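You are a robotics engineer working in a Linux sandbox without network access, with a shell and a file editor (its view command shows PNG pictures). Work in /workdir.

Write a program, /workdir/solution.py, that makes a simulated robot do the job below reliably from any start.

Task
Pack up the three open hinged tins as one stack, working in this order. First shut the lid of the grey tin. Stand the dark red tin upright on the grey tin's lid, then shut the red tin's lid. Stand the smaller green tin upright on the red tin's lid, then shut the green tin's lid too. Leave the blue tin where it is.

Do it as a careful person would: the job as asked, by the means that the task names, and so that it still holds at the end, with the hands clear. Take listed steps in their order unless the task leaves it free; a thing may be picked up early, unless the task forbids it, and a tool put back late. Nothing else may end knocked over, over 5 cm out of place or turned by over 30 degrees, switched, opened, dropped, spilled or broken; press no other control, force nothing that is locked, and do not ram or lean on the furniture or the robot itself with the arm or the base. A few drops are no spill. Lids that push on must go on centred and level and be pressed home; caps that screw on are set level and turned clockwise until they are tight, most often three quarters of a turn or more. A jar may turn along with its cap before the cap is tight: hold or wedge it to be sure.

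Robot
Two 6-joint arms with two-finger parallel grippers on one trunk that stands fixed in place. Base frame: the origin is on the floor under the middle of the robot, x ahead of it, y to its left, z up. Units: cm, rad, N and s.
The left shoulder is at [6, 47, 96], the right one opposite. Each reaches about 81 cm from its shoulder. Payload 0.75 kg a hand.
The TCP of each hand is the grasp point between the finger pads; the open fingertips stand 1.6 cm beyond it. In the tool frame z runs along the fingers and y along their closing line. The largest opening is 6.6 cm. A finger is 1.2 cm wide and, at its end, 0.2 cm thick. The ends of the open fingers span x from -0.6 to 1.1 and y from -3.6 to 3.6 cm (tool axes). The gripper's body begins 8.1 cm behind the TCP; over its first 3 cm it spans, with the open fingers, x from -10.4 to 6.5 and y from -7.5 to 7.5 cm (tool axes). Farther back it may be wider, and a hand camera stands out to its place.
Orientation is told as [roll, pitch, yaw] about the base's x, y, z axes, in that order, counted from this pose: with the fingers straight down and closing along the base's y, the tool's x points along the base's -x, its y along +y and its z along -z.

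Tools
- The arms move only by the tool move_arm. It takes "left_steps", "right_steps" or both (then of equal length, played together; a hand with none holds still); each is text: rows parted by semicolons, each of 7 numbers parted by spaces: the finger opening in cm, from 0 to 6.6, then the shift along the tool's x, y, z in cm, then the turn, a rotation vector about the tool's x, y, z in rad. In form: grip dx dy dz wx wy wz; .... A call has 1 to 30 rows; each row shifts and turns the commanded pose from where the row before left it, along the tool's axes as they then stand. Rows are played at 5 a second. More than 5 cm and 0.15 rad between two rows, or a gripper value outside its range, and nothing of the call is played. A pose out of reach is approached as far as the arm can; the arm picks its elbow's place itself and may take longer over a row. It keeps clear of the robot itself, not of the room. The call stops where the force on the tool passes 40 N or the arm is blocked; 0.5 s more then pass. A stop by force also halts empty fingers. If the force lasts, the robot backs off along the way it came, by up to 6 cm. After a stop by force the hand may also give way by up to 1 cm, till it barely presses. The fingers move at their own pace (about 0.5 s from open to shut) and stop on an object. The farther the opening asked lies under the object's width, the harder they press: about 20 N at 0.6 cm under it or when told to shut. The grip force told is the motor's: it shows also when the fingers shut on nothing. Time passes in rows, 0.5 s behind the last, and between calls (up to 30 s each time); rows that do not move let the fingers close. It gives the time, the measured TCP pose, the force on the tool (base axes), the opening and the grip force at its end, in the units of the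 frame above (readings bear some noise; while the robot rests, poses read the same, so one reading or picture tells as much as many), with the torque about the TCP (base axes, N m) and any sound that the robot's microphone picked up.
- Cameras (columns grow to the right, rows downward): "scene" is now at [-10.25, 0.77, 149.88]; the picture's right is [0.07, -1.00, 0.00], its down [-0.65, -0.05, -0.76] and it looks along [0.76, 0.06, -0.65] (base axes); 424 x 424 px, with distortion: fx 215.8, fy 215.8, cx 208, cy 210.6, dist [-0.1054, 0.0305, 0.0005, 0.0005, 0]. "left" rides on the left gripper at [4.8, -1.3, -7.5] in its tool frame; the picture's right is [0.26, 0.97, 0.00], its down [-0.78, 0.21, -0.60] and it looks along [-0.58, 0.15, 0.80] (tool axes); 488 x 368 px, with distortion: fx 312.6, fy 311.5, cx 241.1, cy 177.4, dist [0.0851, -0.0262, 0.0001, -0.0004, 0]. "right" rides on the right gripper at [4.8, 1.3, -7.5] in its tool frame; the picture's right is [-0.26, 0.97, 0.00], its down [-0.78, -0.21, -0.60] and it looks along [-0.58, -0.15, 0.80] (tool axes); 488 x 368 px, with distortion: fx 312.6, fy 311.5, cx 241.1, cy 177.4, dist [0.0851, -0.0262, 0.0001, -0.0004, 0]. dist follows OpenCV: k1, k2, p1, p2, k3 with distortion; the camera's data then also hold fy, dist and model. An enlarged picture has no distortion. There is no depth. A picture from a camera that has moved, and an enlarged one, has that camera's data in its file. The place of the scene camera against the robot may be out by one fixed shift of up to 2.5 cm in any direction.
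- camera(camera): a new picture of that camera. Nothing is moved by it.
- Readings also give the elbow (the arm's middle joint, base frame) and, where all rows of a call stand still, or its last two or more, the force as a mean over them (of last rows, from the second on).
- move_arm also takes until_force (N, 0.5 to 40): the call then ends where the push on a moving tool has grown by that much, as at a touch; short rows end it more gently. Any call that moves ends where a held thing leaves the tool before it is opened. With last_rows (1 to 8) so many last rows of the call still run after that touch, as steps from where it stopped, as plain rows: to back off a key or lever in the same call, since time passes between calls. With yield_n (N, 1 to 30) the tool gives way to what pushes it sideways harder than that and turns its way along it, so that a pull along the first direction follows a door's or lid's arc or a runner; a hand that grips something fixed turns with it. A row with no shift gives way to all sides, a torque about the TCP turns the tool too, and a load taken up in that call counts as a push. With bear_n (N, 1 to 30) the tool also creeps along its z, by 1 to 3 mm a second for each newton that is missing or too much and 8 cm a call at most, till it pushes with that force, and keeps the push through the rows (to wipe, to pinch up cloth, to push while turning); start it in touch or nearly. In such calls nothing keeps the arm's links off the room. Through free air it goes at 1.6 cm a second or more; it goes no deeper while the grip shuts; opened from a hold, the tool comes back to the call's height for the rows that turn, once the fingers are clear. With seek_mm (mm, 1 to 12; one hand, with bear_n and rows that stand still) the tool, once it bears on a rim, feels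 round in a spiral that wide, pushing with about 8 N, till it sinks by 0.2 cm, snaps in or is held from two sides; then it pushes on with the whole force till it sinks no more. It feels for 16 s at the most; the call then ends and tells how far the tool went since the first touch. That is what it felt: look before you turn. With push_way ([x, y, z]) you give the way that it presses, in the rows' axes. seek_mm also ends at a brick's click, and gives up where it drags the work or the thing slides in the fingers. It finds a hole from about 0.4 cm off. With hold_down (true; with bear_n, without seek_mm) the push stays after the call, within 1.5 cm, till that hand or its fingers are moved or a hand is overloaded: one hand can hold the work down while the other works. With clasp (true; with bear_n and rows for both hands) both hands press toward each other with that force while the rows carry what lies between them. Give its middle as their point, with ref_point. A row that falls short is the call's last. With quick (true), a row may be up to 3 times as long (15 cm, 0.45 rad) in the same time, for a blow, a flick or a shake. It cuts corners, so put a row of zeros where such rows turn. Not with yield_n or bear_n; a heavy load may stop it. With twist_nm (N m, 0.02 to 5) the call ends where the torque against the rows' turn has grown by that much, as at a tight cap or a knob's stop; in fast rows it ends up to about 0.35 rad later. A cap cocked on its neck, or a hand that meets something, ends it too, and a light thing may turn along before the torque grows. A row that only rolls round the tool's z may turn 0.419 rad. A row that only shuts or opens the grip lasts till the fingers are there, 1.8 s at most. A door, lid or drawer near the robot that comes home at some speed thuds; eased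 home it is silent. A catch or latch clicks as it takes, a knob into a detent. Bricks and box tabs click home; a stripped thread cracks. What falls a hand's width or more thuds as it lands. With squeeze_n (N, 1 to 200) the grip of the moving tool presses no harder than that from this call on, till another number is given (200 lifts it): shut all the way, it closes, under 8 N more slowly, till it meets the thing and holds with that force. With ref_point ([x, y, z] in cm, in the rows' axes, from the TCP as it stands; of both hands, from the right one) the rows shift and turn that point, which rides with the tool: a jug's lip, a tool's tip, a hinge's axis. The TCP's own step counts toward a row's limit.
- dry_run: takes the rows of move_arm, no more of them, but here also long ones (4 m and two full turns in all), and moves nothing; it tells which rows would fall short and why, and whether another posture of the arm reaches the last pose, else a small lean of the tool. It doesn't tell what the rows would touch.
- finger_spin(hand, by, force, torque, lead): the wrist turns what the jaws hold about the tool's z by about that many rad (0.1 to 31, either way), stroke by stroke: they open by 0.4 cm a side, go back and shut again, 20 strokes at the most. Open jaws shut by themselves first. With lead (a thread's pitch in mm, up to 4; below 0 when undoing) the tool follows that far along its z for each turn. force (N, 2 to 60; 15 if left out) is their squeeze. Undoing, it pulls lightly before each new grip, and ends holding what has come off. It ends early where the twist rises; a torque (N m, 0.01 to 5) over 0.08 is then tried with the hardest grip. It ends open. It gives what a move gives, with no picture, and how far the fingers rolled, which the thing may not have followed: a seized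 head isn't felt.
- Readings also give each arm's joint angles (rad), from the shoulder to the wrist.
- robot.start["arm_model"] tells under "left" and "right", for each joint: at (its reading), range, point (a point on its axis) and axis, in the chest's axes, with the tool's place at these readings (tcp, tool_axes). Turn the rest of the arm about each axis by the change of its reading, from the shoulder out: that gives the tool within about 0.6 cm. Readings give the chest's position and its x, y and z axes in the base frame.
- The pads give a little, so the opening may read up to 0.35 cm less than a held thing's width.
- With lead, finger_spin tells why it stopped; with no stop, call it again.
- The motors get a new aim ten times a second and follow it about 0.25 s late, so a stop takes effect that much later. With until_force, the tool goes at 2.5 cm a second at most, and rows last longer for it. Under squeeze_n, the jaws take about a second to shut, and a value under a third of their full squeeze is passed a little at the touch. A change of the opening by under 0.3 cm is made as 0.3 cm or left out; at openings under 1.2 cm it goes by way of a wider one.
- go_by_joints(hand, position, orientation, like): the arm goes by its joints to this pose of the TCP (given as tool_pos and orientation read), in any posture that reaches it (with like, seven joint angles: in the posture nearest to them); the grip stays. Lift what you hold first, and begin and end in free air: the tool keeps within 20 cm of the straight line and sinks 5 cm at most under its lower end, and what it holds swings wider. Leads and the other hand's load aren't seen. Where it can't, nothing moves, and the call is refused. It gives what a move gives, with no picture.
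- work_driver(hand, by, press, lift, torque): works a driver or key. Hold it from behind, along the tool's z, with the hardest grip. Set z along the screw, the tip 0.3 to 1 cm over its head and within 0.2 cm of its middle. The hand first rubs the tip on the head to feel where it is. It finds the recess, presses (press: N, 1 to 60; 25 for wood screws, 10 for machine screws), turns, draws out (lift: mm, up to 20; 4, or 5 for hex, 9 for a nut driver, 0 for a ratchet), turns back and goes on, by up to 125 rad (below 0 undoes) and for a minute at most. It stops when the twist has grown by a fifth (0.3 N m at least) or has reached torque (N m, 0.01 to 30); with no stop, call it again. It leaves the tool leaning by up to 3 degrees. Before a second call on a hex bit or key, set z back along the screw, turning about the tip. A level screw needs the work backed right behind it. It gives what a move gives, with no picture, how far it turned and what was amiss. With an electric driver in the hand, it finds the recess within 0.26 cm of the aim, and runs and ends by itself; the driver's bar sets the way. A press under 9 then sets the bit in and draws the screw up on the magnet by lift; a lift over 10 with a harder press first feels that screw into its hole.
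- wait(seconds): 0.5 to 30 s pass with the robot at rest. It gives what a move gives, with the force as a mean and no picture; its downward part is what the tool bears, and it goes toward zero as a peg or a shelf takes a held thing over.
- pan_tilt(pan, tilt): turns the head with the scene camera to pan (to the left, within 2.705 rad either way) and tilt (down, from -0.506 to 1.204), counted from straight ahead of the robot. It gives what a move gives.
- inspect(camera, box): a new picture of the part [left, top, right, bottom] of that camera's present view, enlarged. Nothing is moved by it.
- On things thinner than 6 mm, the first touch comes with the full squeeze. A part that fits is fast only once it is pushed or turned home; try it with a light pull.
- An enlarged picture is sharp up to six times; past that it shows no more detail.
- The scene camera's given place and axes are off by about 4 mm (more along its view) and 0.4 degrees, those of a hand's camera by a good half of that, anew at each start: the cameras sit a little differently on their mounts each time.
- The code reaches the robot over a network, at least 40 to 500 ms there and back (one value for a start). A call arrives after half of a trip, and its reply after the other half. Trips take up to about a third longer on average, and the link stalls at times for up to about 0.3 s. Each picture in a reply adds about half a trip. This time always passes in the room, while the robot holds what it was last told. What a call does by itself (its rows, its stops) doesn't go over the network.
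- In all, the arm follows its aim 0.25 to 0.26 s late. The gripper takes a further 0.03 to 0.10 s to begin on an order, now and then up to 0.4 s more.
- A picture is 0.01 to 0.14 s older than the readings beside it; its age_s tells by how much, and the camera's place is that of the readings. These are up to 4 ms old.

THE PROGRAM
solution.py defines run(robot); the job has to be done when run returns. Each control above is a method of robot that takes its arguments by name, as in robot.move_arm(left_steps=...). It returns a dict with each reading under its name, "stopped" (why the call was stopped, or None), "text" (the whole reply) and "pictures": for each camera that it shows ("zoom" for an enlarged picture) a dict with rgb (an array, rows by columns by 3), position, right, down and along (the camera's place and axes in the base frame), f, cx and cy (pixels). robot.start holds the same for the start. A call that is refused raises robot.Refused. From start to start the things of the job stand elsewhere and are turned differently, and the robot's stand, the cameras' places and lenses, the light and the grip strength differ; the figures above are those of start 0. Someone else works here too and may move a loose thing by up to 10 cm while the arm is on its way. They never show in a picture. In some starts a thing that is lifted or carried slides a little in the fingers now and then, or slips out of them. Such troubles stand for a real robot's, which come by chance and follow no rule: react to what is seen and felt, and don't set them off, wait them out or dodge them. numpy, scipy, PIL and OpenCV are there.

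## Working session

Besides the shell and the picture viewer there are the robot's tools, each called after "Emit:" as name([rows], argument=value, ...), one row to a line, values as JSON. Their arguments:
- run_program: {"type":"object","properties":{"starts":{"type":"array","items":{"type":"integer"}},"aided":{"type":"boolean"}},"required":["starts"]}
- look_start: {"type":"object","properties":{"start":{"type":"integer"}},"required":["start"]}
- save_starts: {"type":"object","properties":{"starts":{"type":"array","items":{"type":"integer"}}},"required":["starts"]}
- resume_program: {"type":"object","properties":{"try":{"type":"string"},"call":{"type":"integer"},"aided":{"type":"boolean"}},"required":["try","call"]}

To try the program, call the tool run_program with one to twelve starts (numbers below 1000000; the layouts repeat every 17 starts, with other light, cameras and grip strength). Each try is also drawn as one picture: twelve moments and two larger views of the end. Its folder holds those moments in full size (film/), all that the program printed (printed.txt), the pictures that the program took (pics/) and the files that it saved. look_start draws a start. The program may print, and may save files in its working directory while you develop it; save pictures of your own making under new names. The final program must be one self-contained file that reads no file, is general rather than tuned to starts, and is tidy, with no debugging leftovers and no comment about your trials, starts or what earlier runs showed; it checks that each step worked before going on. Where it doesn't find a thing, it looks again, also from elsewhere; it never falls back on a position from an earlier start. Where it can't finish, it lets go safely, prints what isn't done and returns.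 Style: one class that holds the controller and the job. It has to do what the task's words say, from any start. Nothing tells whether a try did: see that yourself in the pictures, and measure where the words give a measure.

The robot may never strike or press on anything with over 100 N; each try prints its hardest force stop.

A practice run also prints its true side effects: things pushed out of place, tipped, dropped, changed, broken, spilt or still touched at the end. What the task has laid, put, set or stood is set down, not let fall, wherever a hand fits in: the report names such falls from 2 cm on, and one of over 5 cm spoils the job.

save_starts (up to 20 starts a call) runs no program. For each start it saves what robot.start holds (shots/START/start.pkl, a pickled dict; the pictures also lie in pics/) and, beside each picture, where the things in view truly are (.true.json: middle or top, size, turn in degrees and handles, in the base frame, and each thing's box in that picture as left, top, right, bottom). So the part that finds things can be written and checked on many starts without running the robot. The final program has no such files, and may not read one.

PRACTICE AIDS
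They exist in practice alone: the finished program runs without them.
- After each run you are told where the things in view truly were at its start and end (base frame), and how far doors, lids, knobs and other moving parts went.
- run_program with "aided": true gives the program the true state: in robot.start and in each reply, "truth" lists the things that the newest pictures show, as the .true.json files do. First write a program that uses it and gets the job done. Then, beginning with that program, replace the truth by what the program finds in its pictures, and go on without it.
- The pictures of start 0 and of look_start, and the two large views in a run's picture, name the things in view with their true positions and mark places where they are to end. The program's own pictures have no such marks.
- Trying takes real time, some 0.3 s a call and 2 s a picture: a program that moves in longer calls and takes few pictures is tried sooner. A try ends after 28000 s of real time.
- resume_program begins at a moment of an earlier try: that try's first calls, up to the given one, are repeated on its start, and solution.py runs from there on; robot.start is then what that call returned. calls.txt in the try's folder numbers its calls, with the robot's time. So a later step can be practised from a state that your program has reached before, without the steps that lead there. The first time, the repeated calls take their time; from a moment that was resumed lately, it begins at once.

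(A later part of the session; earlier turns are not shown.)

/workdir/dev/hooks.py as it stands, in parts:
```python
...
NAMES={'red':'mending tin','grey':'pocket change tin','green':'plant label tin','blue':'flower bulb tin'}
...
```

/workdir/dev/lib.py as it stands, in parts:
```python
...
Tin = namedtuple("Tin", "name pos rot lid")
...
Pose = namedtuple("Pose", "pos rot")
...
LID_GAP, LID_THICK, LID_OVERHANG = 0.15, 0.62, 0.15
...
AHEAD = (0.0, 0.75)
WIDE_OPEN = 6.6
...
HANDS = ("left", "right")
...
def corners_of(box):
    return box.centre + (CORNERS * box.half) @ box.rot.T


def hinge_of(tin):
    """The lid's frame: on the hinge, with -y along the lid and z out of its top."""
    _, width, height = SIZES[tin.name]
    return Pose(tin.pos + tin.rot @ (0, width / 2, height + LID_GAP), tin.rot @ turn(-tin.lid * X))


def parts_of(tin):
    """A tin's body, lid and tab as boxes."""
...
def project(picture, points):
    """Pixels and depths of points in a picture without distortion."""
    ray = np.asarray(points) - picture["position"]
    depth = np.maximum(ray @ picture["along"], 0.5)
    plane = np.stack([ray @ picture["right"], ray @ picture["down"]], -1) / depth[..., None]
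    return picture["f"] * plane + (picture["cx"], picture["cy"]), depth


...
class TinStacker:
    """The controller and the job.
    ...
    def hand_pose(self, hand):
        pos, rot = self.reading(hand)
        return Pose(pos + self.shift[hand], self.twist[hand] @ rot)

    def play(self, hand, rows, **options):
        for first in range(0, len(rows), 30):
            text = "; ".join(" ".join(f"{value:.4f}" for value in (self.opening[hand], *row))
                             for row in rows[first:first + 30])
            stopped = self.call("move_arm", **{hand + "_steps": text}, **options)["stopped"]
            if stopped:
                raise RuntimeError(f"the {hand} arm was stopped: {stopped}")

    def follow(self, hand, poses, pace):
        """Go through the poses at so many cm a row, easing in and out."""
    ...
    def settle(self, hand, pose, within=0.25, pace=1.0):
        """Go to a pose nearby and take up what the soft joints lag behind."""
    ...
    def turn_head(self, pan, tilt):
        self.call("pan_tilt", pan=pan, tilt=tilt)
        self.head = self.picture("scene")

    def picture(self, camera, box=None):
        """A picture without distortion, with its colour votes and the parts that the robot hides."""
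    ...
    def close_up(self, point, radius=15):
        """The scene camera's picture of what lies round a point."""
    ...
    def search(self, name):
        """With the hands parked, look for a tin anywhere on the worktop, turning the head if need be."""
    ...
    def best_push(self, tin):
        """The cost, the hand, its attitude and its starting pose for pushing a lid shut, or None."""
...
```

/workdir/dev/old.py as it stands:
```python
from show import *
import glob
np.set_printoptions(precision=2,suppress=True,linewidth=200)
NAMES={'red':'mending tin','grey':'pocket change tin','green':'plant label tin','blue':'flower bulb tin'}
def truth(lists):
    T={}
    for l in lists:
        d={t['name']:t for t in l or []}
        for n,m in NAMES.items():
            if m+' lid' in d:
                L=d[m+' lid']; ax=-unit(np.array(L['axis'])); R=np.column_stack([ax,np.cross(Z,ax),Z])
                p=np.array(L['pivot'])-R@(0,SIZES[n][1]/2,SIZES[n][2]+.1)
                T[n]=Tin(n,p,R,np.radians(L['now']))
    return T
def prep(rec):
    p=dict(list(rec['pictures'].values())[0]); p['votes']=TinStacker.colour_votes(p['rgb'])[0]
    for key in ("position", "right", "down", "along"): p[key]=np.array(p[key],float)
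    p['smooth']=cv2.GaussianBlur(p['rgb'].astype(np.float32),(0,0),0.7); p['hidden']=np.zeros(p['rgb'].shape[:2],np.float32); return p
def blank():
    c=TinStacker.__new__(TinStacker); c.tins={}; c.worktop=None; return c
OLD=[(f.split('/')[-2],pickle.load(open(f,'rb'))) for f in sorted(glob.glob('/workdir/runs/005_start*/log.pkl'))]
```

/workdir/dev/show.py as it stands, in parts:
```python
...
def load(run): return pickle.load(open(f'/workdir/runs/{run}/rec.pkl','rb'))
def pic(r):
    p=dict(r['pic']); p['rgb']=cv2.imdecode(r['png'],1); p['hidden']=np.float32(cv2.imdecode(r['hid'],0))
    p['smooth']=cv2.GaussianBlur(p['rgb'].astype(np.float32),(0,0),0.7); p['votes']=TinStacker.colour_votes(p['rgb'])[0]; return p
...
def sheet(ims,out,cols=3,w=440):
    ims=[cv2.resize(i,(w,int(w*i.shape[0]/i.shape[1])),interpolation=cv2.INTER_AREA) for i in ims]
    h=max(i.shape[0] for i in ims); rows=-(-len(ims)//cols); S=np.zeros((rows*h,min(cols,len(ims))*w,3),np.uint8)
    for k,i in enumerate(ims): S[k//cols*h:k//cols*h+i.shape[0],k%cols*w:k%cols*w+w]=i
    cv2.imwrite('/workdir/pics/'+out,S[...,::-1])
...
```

View /workdir/pics/s.png

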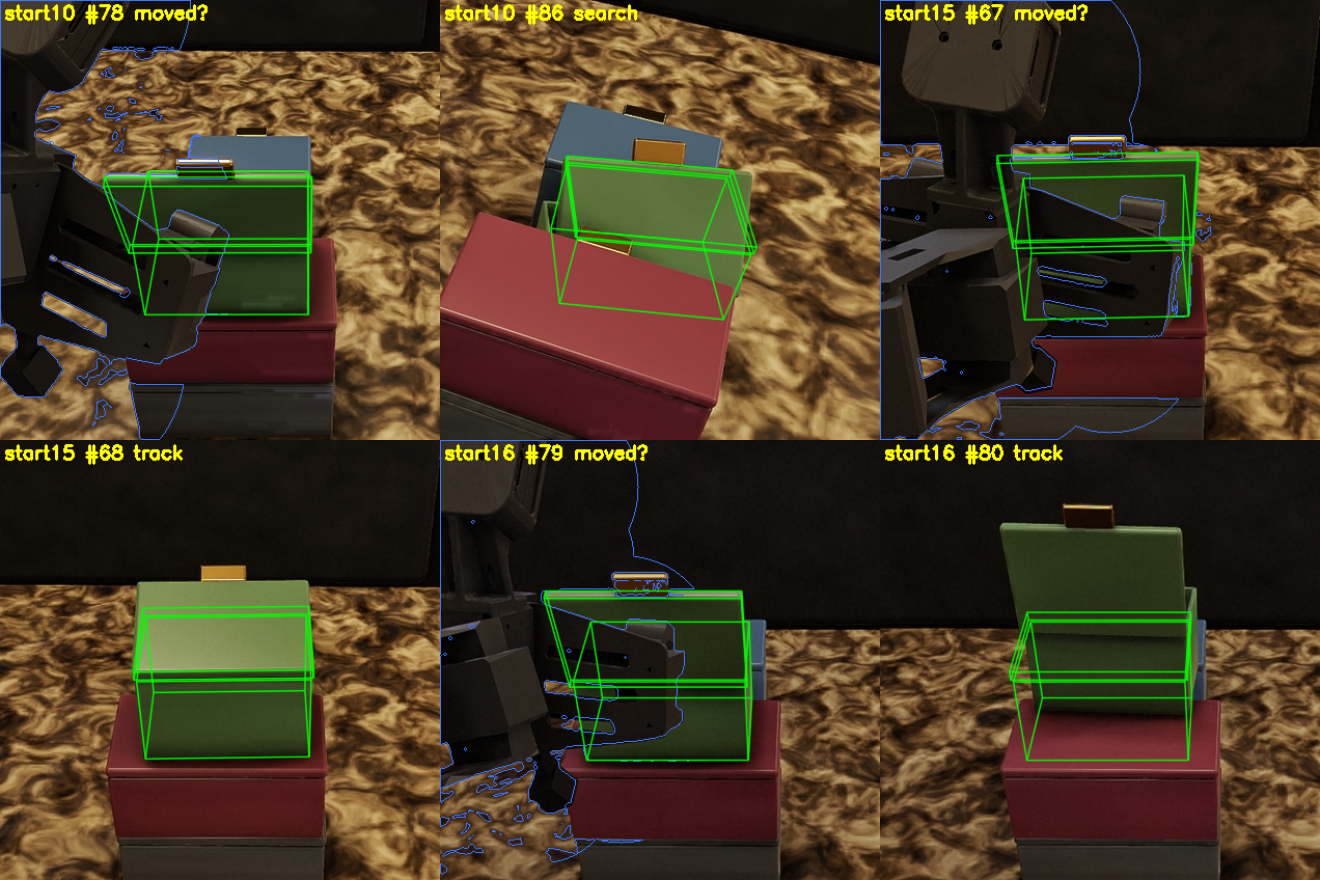

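```bash
cd /workdir && grep -h "locate" runs/012_start10/log.txt | sed 's/  */ /g'; grep -h "locate" runs/012_start16/log.txt | sed 's/  */ /g'; cat > dev/exp_base.py <<'E'

def setup(robot,run,idx,shifts):
    st=pickle.load(open(f'/workdir/shots/{int(run.split("start")[1])}/start.pkl','rb'))
    robot.start={**st,**{k:v for k,v in robot.start.items() if k!='pictures'}}
    s=TinStacker(robot); rec=pickle.load(open(f'/workdir/runs/{run}/rec.pkl','rb'))[idx]
    s.tins={n:Tin(*t) for n,t in rec['tins'].items()}; s.worktop=rec['worktop']; s.turn_head(*AHEAD)
    for h in HANDS: s.shift[h]=np.array(shifts); s.opening[h]=0.0 if s.state[h+'_gripper_width']<1 else WIDE_OPEN
    return s
def tr(s,name='green'):
    s.close_up(s.tins[name].pos+5*Z); d={t['name']:t for t in s.state['truth']}; L=d[NAMES[name]+' lid']
    return L['now'],np.array(L['pivot'])
def done(): pickle.dump(_REC,open('rec.pkl','wb')); open('log.txt','w').write('\n'.join(_LOG)+'\n')
def tip_pose(tin,rot,angle,lever,gap):
    hinge=hinge_of(tin._replace(lid=angle))
    tip=min((rot@(x,0,1.6) for x in (-0.6,1.1)),key=lambda c:c@hinge.rot[:,2])
    return Pose(hinge.pos+hinge.rot@(0,-lever,LID_THICK+gap)-tip,rot)
E
cat > dev/exp1.py <<'E'
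def run(robot):
    s=setup(robot,'012_start16',79,[-1.59,-0.7,1.62]); hand='left'; tin=s.tins['green']; rot=s.best_push(tin)[2].rot
    a0,p0=tr(s); s.picture('left')
    for lever in (8.6,7.4,6.4,5.4,4.4):
        a,p=tr(s); t=tin._replace(pos=tin.pos+(p-p0)); o=[]
        s.settle(hand,tip_pose(t,rot,np.radians(a),lever,2.5),0.3,1.0)
        for gap in np.arange(2.0,-1.6,-0.4):
            s.follow(hand,[tip_pose(t,rot,np.radians(a),lever,gap)],0.4); b,q=tr(s)
            if abs(b-a)>0.3 or np.linalg.norm(q-p)>0.05: o.append(f"{gap:.1f}:{b:.1f},{q[0]-p0[0]:.1f}")
            if len(o)>=2: break
        s.picture('left'); print(lever,a,*o)
        s.settle(hand,tip_pose(t,rot,np.radians(a),lever,2.5),0.5,1.0)
    done()
E
cat dev/lib.py dev/hooks.py dev/exp_base.py dev/exp1.py > solution.py
```

```text
 14.1 locate#13 left True [-0.08 1.16 1.1 ] [ 3.4 -1.91 0.48]
 23.6 locate#18 right True [-0.03 -1.06 0.8 ] [-3.2 4.36 1.59]
 34.5 locate#23 right False [-0.03 -1.06 0.8 ] [0. 0. 0.]
 64.9 locate#29 left True [0.05 1.52 0.71] [ 3.96 -1.27 -0.55]
 131.6 locate#44 left True [0. 0.83 1.34] [ 2.37 -2.9 0.57]
 161.3 locate#50 right True [ 0.24 -1.12 0.41] [-3.02 4.84 -0.25]
 215.6 locate#61 right True [-0.16 0.35 1.6 ] [3.4 0.69 3.31]
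 285.9 locate#77 left True [-2.42 1.07 4.17] [ 1.87 -1.66 0.13]
 321.8 locate#90 left True [-0.1 1.2 1.13] [ 3.74 -1.25 0.33]
 329.2 locate#91 right True [ 0.23 -1.09 0.7 ] [-3.32 4.18 1.77]
 350.2 locate#107 left True [-0.11 1.21 1.11] [ 3.76 -1.18 0.33]
 357.4 locate#108 right True [ 0.26 -1.09 0.71] [-3.37 4.16 1.78]
 367.9 locate#113 left True [-0.09 1.21 1.13] [ 3.76 -1.2 0.3 ]
 375.0 locate#114 right True [ 0.27 -1.09 0.71] [-3.42 4.15 1.79]
 385.5 locate#119 left True [-0.1 1.22 1.15] [ 3.77 -1.2 0.3 ]
 392.6 locate#120 right True [ 0.25 -1.1 0.69] [-3.4 4.14 1.79]
 403.1 locate#125 left True [-0.11 1.23 1.13] [ 3.76 -1.2 0.26]
 410.1 locate#126 right True [ 0.26 -1.11 0.68] [-3.41 4.14 1.78]
 420.5 locate#131 left True [-0.08 1.25 1.15] [ 3.75 -1.26 0.3 ]
 427.6 locate#132 right True [ 0.29 -1.1 0.7 ] [-3.41 4.12 1.8 ]
 438.1 locate#137 left True [-0.11 1.23 1.13] [ 3.74 -1.21 0.32]
 445.1 locate#138 right True [ 0.26 -1.1 0.67] [-3.4 4.1 1.8]
 455.8 locate#143 left True [-0.1 1.23 1.12] [ 3.73 -1.24 0.34]
 462.9 locate#144 right True [ 0.29 -1.14 0.71] [-3.46 4.07 1.85]
 473.8 locate#149 left True [-0.1 1.23 1.11] [ 3.74 -1.29 0.3 ]
 481.2 locate#150 right True [ 0.28 -1.1 0.71] [-3.52 4.03 1.81]
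 16.9 locate#13 left True [-1.84 -1. 1.88] [-1.23 1.99 1.18]
 26.6 locate#18 right True [-1.61 -1.03 1.13] [ 2.01 2.2 -1.31]
 36.8 locate#23 left True [-1.56 -0.63 1.37] [-2.46 2.37 1.87]
 67.7 locate#29 left True [-0.88 -0.49 2.54] [-3.12 1.34 2.48]
 123.2 locate#45 left True [-1.62 -0.76 1.21] [-2.23 2.63 1.51]
 153.6 locate#51 right True [-1.11 -1.17 0.95] [ 2.81 2.65 -1.92]
 200.0 locate#62 left False [-1.59 -0.7 1.62] [0. 0. 0.]
 259.0 locate#78 left False [-1.59 -0.7 1.62] [0. 0. 0.]
 290.6 locate#87 left True [-1.47 -0.88 1.97] [-2.14 1.46 1.25]
 297.3 locate#88 right True [-1.55 -1.05 1.14] [ 2.18 1.99 -1.2 ]
 309.8 locate#96 left True [-1.47 -0.93 1.99] [-2.15 1.43 1.29]
 316.5 locate#97 right True [-1.55 -1.04 1.15] [ 2.17 1.98 -1.17]
 328.8 locate#105 left True [-1.45 -0.93 1.96] [-2.17 1.39 1.31]
 335.4 locate#106 right True [-1.58 -1.05 1.15] [ 2.17 2.04 -1.17]
 345.8 locate#111 left True [-1.46 -0.91 1.95] [-2.18 1.36 1.31]
 352.4 locate#112 right True [-1.57 -1.04 1.13] [ 2.15 2.01 -1.2 ]
 362.7 locate#117 left True [-1.47 -0.93 1.96] [-2.16 1.38 1.31]
 369.3 locate#118 right True [-1.56 -1.04 1.13] [ 2.17 2.02 -1.19]
 379.7 locate#123 left True [-1.46 -0.91 1.97] [-2.16 1.37 1.27]
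 386.4 locate#124 right True [-1.55 -1.02 1.13] [ 2.18 2.02 -1.17]
 396.7 locate#129 left True [-1.48 -0.92 1.94] [-2.16 1.38 1.34]
 403.3 locate#130 right True [-1.57 -1.04 1.13] [ 2.17 2. -1.16]
 413.6 locate#135 left True [-1.47 -0.92 1.98] [-2.16 1.38 1.33]
 420.2 locate#136 right True [-1.58 -1.04 1.15] [ 2.16 2.03 -1.21]
 430.7 locate#141 left True [-1.45 -0.92 1.95] [-2.21 1.38 1.32]
 437.5 locate#142 right True [-1.57 -1.05 1.14] [ 2.15 2. -1.21]
```

Emit:
resume_program(try="012_start16", call=183, aided=true)

```text
start 16: the program ran to its end; ended at 361 s after 91 calls; force stops 0; side effects: none; picture: runs/013_start16/film.png
truly, at the start (base frame, cm): pocket change tin lid middle [46.7, 10.0, 101.4], turned to 108.0 degrees (shut 0.0, open 108.0); mending tin middle [51.0, 28.0, 94.2], turned 90.0 degrees; mending tin lid middle [44.7, 28.0, 101.4], turned to 108.0 degrees (shut 0.0, open 108.0); plant label tin middle [49.7, -9.4, 94.7], turned 61.0 degrees; plant label tin lid middle [44.8, -6.7, 101.9], turned to 108.0 degrees (shut 0.0, open 108.0); thread spool middle [52.3, 23.1, 93.6], turned 97.0 degrees; thread spool middle [52.3, 27.4, 93.6], turned 83.0 degrees; pocket change tin middle [53.0, 10.0, 94.2], turned 90.0 degrees
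truly, at the end (base frame, cm): pocket change tin lid middle [53.2, 10.0, 97.3], turned to -0.0 degrees (shut 0.0, open 108.0); mending tin middle [52.9, 10.0, 100.5], turned 90.0 degrees; mending tin lid middle [53.1, 10.0, 103.6], turned to -0.0 degrees (shut 0.0, open 108.0); plant label tin middle [53.6, 10.3, 107.3], turned 91.0 degrees; plant label tin lid middle [50.4, 10.2, 114.8], turned to 74.4 degrees (shut 0.0, open 108.0); thread spool middle [54.3, 9.3, 99.9], turned 83.0 degrees; thread spool middle [54.1, 5.0, 99.9], turned 96.0 degrees; pocket change tin middle [53.0, 10.0, 94.2], turned 90.0 degrees; flower bulb tin lid middle [75.2, 10.0, 98.4], turned to -0.0 degrees (shut 0.0, open 108.0); flower bulb tin middle [75.0, 10.0, 94.7], turned 90.0 degrees; pan cabinet drawer middle [48.5, 34.0, 77.0], slid to 0.0 (shut 0.0, open 39.2)
truly, parts that move: pocket change tin lid turns from 0 (shut) to 108 (open) degrees: 108 at the start, -0 to 108 on the way, -0 at the end; mending tin lid turns from 0 (shut) to 108 (open) degrees: 108 at the start, -0 to 108 on the way, -0 at the end; plant label tin lid turns from 0 (shut) to 108 (open) degrees: 108 at the start, 74.4 to 108 on the way, 74.4 at the end; food box cabinet drawer slides from 0 (shut) to 392 (open) mm: 0 at the start, 0 to 0 on the way, 0 at the end; flower bulb tin lid turns from 0 (shut) to 108 (open) degrees: -0 at the start, -0 to -0 on the way, -0 at the end; pan cabinet drawer slides from 0 (shut) to 392 (open) mm: 0 at the start, 0 to 0 on the way, 0 at the end
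8.6 107.8 0.4:105.8,0.0 0.0:103.6,0.0
7.4 103.4 0.4:101.4,0.1 0.0:96.6,0.1
6.4 96.4 0.8:94.8,0.1 0.4:90.6,0.1
5.4 90.3 0.8:87.1,0.1 0.4:81.0,0.1
4.4 80.9 1.2:80.1,0.1 0.8:74.6,0.1
```

```bash
cd /workdir && cat > dev/exp2.py <<'E'
def run(robot):
    s=setup(robot,'012_start16',79,[-1.59,-0.7,1.62]); hand='left'; tin=s.tins['green']; rot=s.best_push(tin)[2].rot
    a0,p0=tr(s)
    for rows,lever in ((10,6.4),(5,6.4),(2,6.4),(1,6.4),(2,6.4)):
        a,p=tr(s); t=tin._replace(pos=tin.pos+(p-p0))
        s.settle(hand,tip_pose(t,rot,np.radians(a),lever,2.5),0.3,1.0)
        s.follow(hand,[tip_pose(t,rot,np.radians(a),lever,1.1)],0.4); a1,p1=tr(s)
        h0=s.hand_pose(hand).pos; d=tip_pose(t,rot,np.radians(a),lever,-0.4).pos-tip_pose(t,rot,np.radians(a),lever,1.1).pos
        s.play(hand,[np.r_[s.hand_pose(hand).rot.T@d/rows,0,0,0]]*rows); b,q=tr(s)
        print(rows,a,a1,b,q-p1,s.hand_pose(hand).pos-h0)
    done()
E
cat dev/lib.py dev/hooks.py dev/exp_base.py dev/exp2.py > solution.py
```

```text
(no output)
```

Emit:
resume_program(try="012_start16", call=183, aided=true)

```text
start 16: the program ran to its end; ended at 309 s after 40 calls; force stops 0; side effects: none; picture: runs/014_start16/film.png
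truly, at the start (base frame, cm): pocket change tin lid middle [46.7, 10.0, 101.4], turned to 108.0 degrees (shut 0.0, open 108.0); mending tin middle [51.0, 28.0, 94.2], turned 90.0 degrees; mending tin lid middle [44.7, 28.0, 101.4], turned to 108.0 degrees (shut 0.0, open 108.0); plant label tin middle [49.7, -9.4, 94.7], turned 61.0 degrees; plant label tin lid middle [44.8, -6.7, 101.9], turned to 108.0 degrees (shut 0.0, open 108.0); thread spool middle [52.3, 23.1, 93.6], turned 97.0 degrees; thread spool middle [52.3, 27.4, 93.6], turned 83.0 degrees; pocket change tin middle [53.0, 10.0, 94.2], turned 90.0 degrees
truly, at the end (base frame, cm): pocket change tin lid middle [53.2, 10.0, 97.3], turned to -0.0 degrees (shut 0.0, open 108.0); mending tin middle [52.9, 10.0, 100.5], turned 90.0 degrees; mending tin lid middle [53.1, 10.0, 103.6], turned to -0.0 degrees (shut 0.0, open 108.0); plant label tin middle [53.6, 10.3, 107.3], turned 91.0 degrees; plant label tin lid middle [51.8, 10.3, 114.2], turned to 53.0 degrees (shut 0.0, open 108.0); thread spool middle [54.2, 9.3, 99.9], turned 83.0 degrees; pocket change tin middle [53.0, 10.0, 94.2], turned 90.0 degrees; brass token middle [54.9, 13.2, 92.0], turned 86.0 degrees; flower bulb tin lid middle [75.2, 10.0, 98.4], turned to -0.0 degrees (shut 0.0, open 108.0); flower bulb tin middle [75.0, 10.0, 94.7], turned 90.0 degrees
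truly, parts that move: pocket change tin lid turns from 0 (shut) to 108 (open) degrees: 108 at the start, -0 to 108 on the way, -0 at the end; mending tin lid turns from 0 (shut) to 108 (open) degrees: 108 at the start, -0 to 108 on the way, -0 at the end; plant label tin lid turns from 0 (shut) to 108 (open) degrees: 108 at the start, 53 to 108 on the way, 53 at the end; flower bulb tin lid turns from 0 (shut) to 108 (open) degrees: -0 at the start, -0 to -0 on the way, -0 at the end; pan cabinet drawer slides from 0 (shut) to 392 (open) mm: 0 at the start, 0 to 0 on the way, 0 at the end
10 107.8 107.8 97.2 [0. 0. 0.] [ 1.38 -0.05  0.46]
5 97.1 97.0 89.2 [0.1 0.  0. ] [1.44 0.1  0.69]
2 89.1 88.9 79.0 [0. 0. 0.] [1.37 0.01 0.01]
1 79.0 78.9 72.6 [0. 0. 0.] [1.19 0.27 0.59]
2 72.6 72.5 53.0 [0. 0. 0.] [ 1.42  0.03 -0.49]
```

```bash
cd /workdir && cat > dev/exp3.py <<'E'
def run(robot):
    s=setup(robot,'012_start16',79,[-1.59,-0.7,1.62]); hand='left'; tin=s.tins['green']; rot=s.best_push(tin)[2].rot
    a0,p0=tr(s)
    for lever in (3.6,4.2,4.8,5.4,6.0):
        a,p=tr(s); t=tin._replace(pos=tin.pos+(p-p0)); o=[]
        s.settle(hand,tip_pose(t,rot,np.radians(a),lever,2.5),0.3,1.0)
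        for gap in np.arange(2.0,-1.6,-0.3):
            s.follow(hand,[tip_pose(t,rot,np.radians(a),lever,gap)],0.4); b,q=tr(s)
            if abs(b-a)>0.3 or np.linalg.norm(q-p)>0.05: o.append(f"{gap:.1f}:{b:.1f},{q[0]-p[0]:.1f}")
            if len(o)>=2: break
        s.picture('left'); print(lever,a,*o)
        s.settle(hand,tip_pose(t,rot,np.radians(a),lever,2.5),0.5,1.0)
    done()
E
cat dev/lib.py dev/hooks.py dev/exp_base.py dev/exp3.py > solution.py
```

```text
(no output)
```

Emit:
resume_program(try="012_start16", call=183, aided=true)

```text
start 16: the program ran to its end; ended at 368 s after 107 calls; force stops 0; side effects: none; picture: runs/015_start16/film.png
truly, at the start (base frame, cm): pocket change tin lid middle [46.7, 10.0, 101.4], turned to 108.0 degrees (shut 0.0, open 108.0); mending tin middle [51.0, 28.0, 94.2], turned 90.0 degrees; mending tin lid middle [44.7, 28.0, 101.4], turned to 108.0 degrees (shut 0.0, open 108.0); plant label tin middle [49.7, -9.4, 94.7], turned 61.0 degrees; plant label tin lid middle [44.8, -6.7, 101.9], turned to 108.0 degrees (shut 0.0, open 108.0); thread spool middle [52.3, 23.1, 93.6], turned 97.0 degrees; thread spool middle [52.3, 27.4, 93.6], turned 83.0 degrees; pocket change tin middle [53.0, 10.0, 94.2], turned 90.0 degrees
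truly, at the end (base frame, cm): pocket change tin lid middle [53.2, 10.0, 97.3], turned to -0.0 degrees (shut 0.0, open 108.0); mending tin middle [53.0, 10.0, 100.5], turned 90.0 degrees; mending tin lid middle [53.1, 10.0, 103.6], turned to -0.0 degrees (shut 0.0, open 108.0); plant label tin middle [55.8, 10.4, 107.3], turned 85.0 degrees; plant label tin lid middle [50.3, 10.8, 114.6], turned to 105.8 degrees (shut 0.0, open 108.0); pocket change tin middle [53.0, 10.0, 94.2], turned 90.0 degrees; pan cabinet drawer middle [48.5, 34.0, 77.0], slid to 0.0 (shut 0.0, open 39.2)
truly, parts that move: pocket change tin lid turns from 0 (shut) to 108 (open) degrees: 108 at the start, -0 to 108 on the way, -0 at the end; mending tin lid turns from 0 (shut) to 108 (open) degrees: 108 at the start, -0 to 108 on the way, -0 at the end; plant label tin lid turns from 0 (shut) to 108 (open) degrees: 108 at the start, 105.8 to 108 on the way, 105.8 at the end; flower bulb tin lid turns from 0 (shut) to 108 (open) degrees: -0 at the start, -0 to -0 on the way, -0 at the end; pan cabinet drawer slides from 0 (shut) to 392 (open) mm: 0 at the start, 0 to 0 on the way, 0 at the end; food box cabinet drawer slides from 0 (shut) to 392 (open) mm: 0 at the start, 0 to 0 on the way, 0 at the end
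3.6 107.8 0.5:107.8,0.1 0.2:107.8,0.5
4.2 107.8 0.5:107.7,0.1 0.2:107.7,0.5
4.8 107.6 0.2:107.3,0.5 -0.1:107.1,0.8
5.4 107.1 0.5:106.6,0.1 0.2:106.4,0.5
6.0 106.2 0.5:106.1,0.1 0.2:105.9,0.2
```

```bash
cd /workdir/dev && cat > t7.py <<'E'
from old import *
ims=[]
def add(run,r,name):
    p=pic(r); im=np.uint8((p['rgb']/255.)**.7*255); ims.append(im); cv2.putText(im,run[4:],(4,18),0,0.6,(255,255,0),2)
rec=[r for r in load('013_start16') if r['camera']=='left']
for r in (rec[0],rec[1],rec[3]): add('013_start16',r,'green')
for run,i in (('012_start16',78),('012_start10',77),('012_start15',66),('012_start16',45),('012_start10',23),('012_start16',23)): add(run,load(run)[i],'green')
sheet(ims,'s.png')
E
python3 t7.py
```

```text
(no output)
```

View /workdir/pics/s.png

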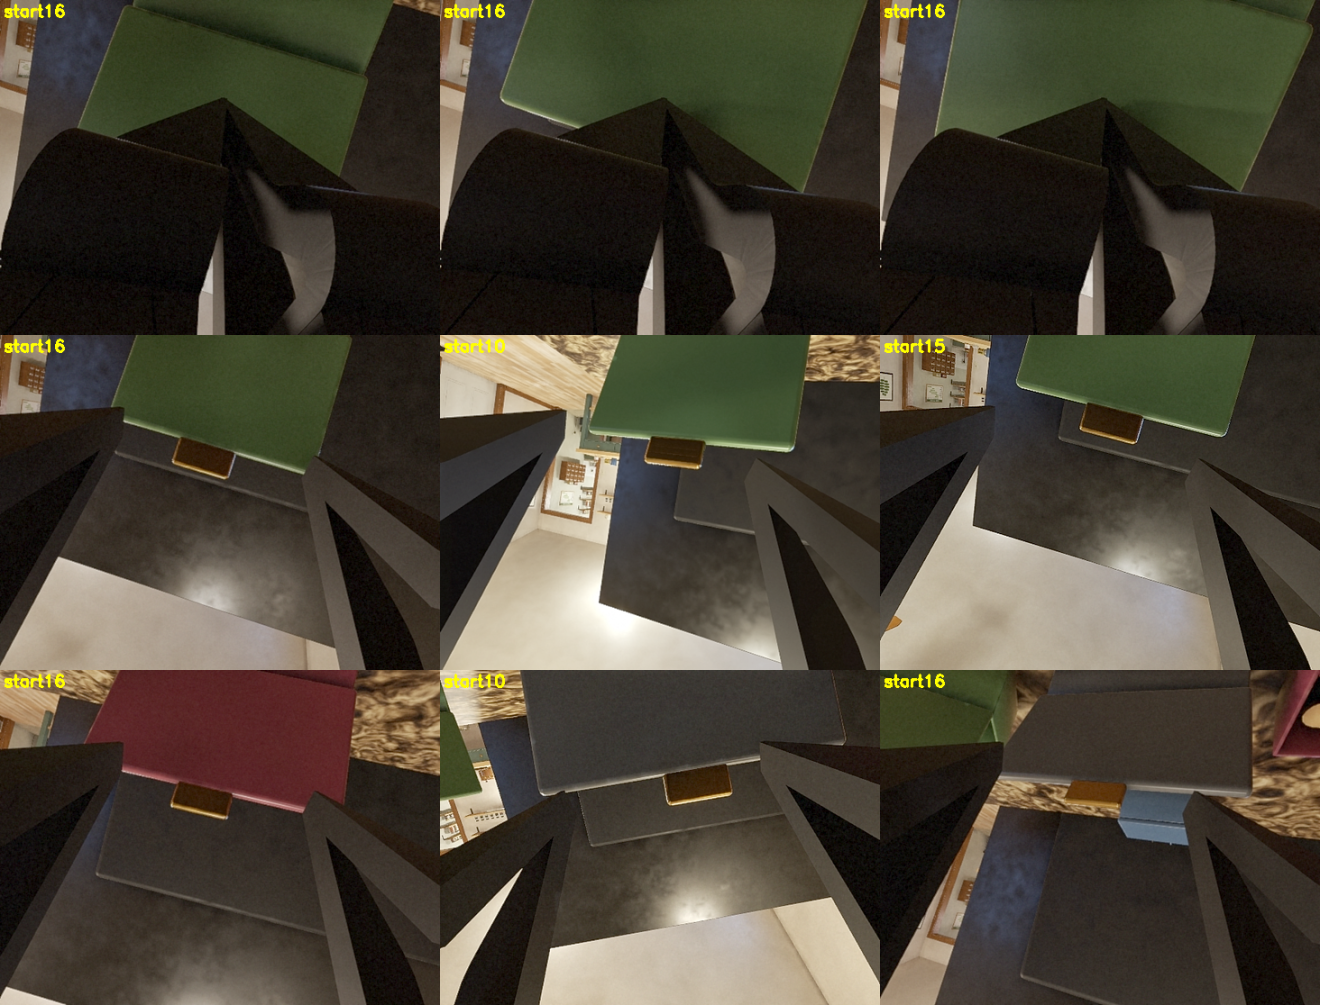

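```bash
cd /workdir/dev && cat > tabdata.py <<'E'
from old import *
import re
D=[]
for d in sorted(glob.glob('/workdir/runs/009_start*')+glob.glob('/workdir/runs/012_start*')+glob.glob('/workdir/runs/008_start*')+glob.glob('/workdir/runs/007_start2')):
    L=open(d+'/log.txt').read().split('\n'); rec=None
    for i,l in enumerate(L):
        m=re.search(r'SHUT (\w+)',l)
        if m and 'locate#' in L[i+2]:
            rec=rec or pickle.load(open(d+'/rec.pkl','rb'))
            k=int(re.search(r'locate#(\d+) (\w+)',L[i+2])[1]); hand=rec[k]['camera']
            sh=[np.array(x.split(),float) for x in re.findall(r'locate#\d+ '+hand+r' True \[([^]]*)\]','\n'.join(L[:i]))]
            if sh: D.append((d.split('/')[-1],m[1],rec[k],np.median(sh,axis=0)))
pickle.dump(D,open('tab.pkl','wb')); print(len(D))
E
python3 tabdata.py; cat > t8.py <<'E'
from old import *
D=pickle.load(open('tab.pkl','rb')); ims=[]
for run,name,r,sh in D[::2]:
    p=pic(r); p['position']=p['position']+sh; t=Tin(*r['tins'][name]); tab=parts_of(t)[2]
    soft = cv2.GaussianBlur(p['rgb'].astype(np.float32), (0, 0), 1.0)
    red, green, blue = np.moveaxis(np.log(soft + 3), 2, 0); rosy, warm = red - green, green - blue
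    v=np.clip(np.minimum((warm+rosy/2-0.75)/0.2,(rosy-0.15)/0.08),-1,1)
    v=np.minimum(v,-p['votes']['red'])
    im=np.uint8((p['rgb']/255.)**.7*255); vv=np.dstack([np.uint8(127+127*v)]*3)
    px=project(p,corners_of(tab))[0]; c=np.int32(np.clip(px.mean(0),90,(398,278)))
    for k in (im,vv): cv2.polylines(k,[cv2.convexHull(np.int32(px))],True,(0,255,255),1)
    ims+=[k[c[1]-90:c[1]+90,c[0]-90:c[0]+90] for k in (im,vv)]
sheet(ims,'s.png',10,140)
E
python3 t8.py
```

```text
51
```

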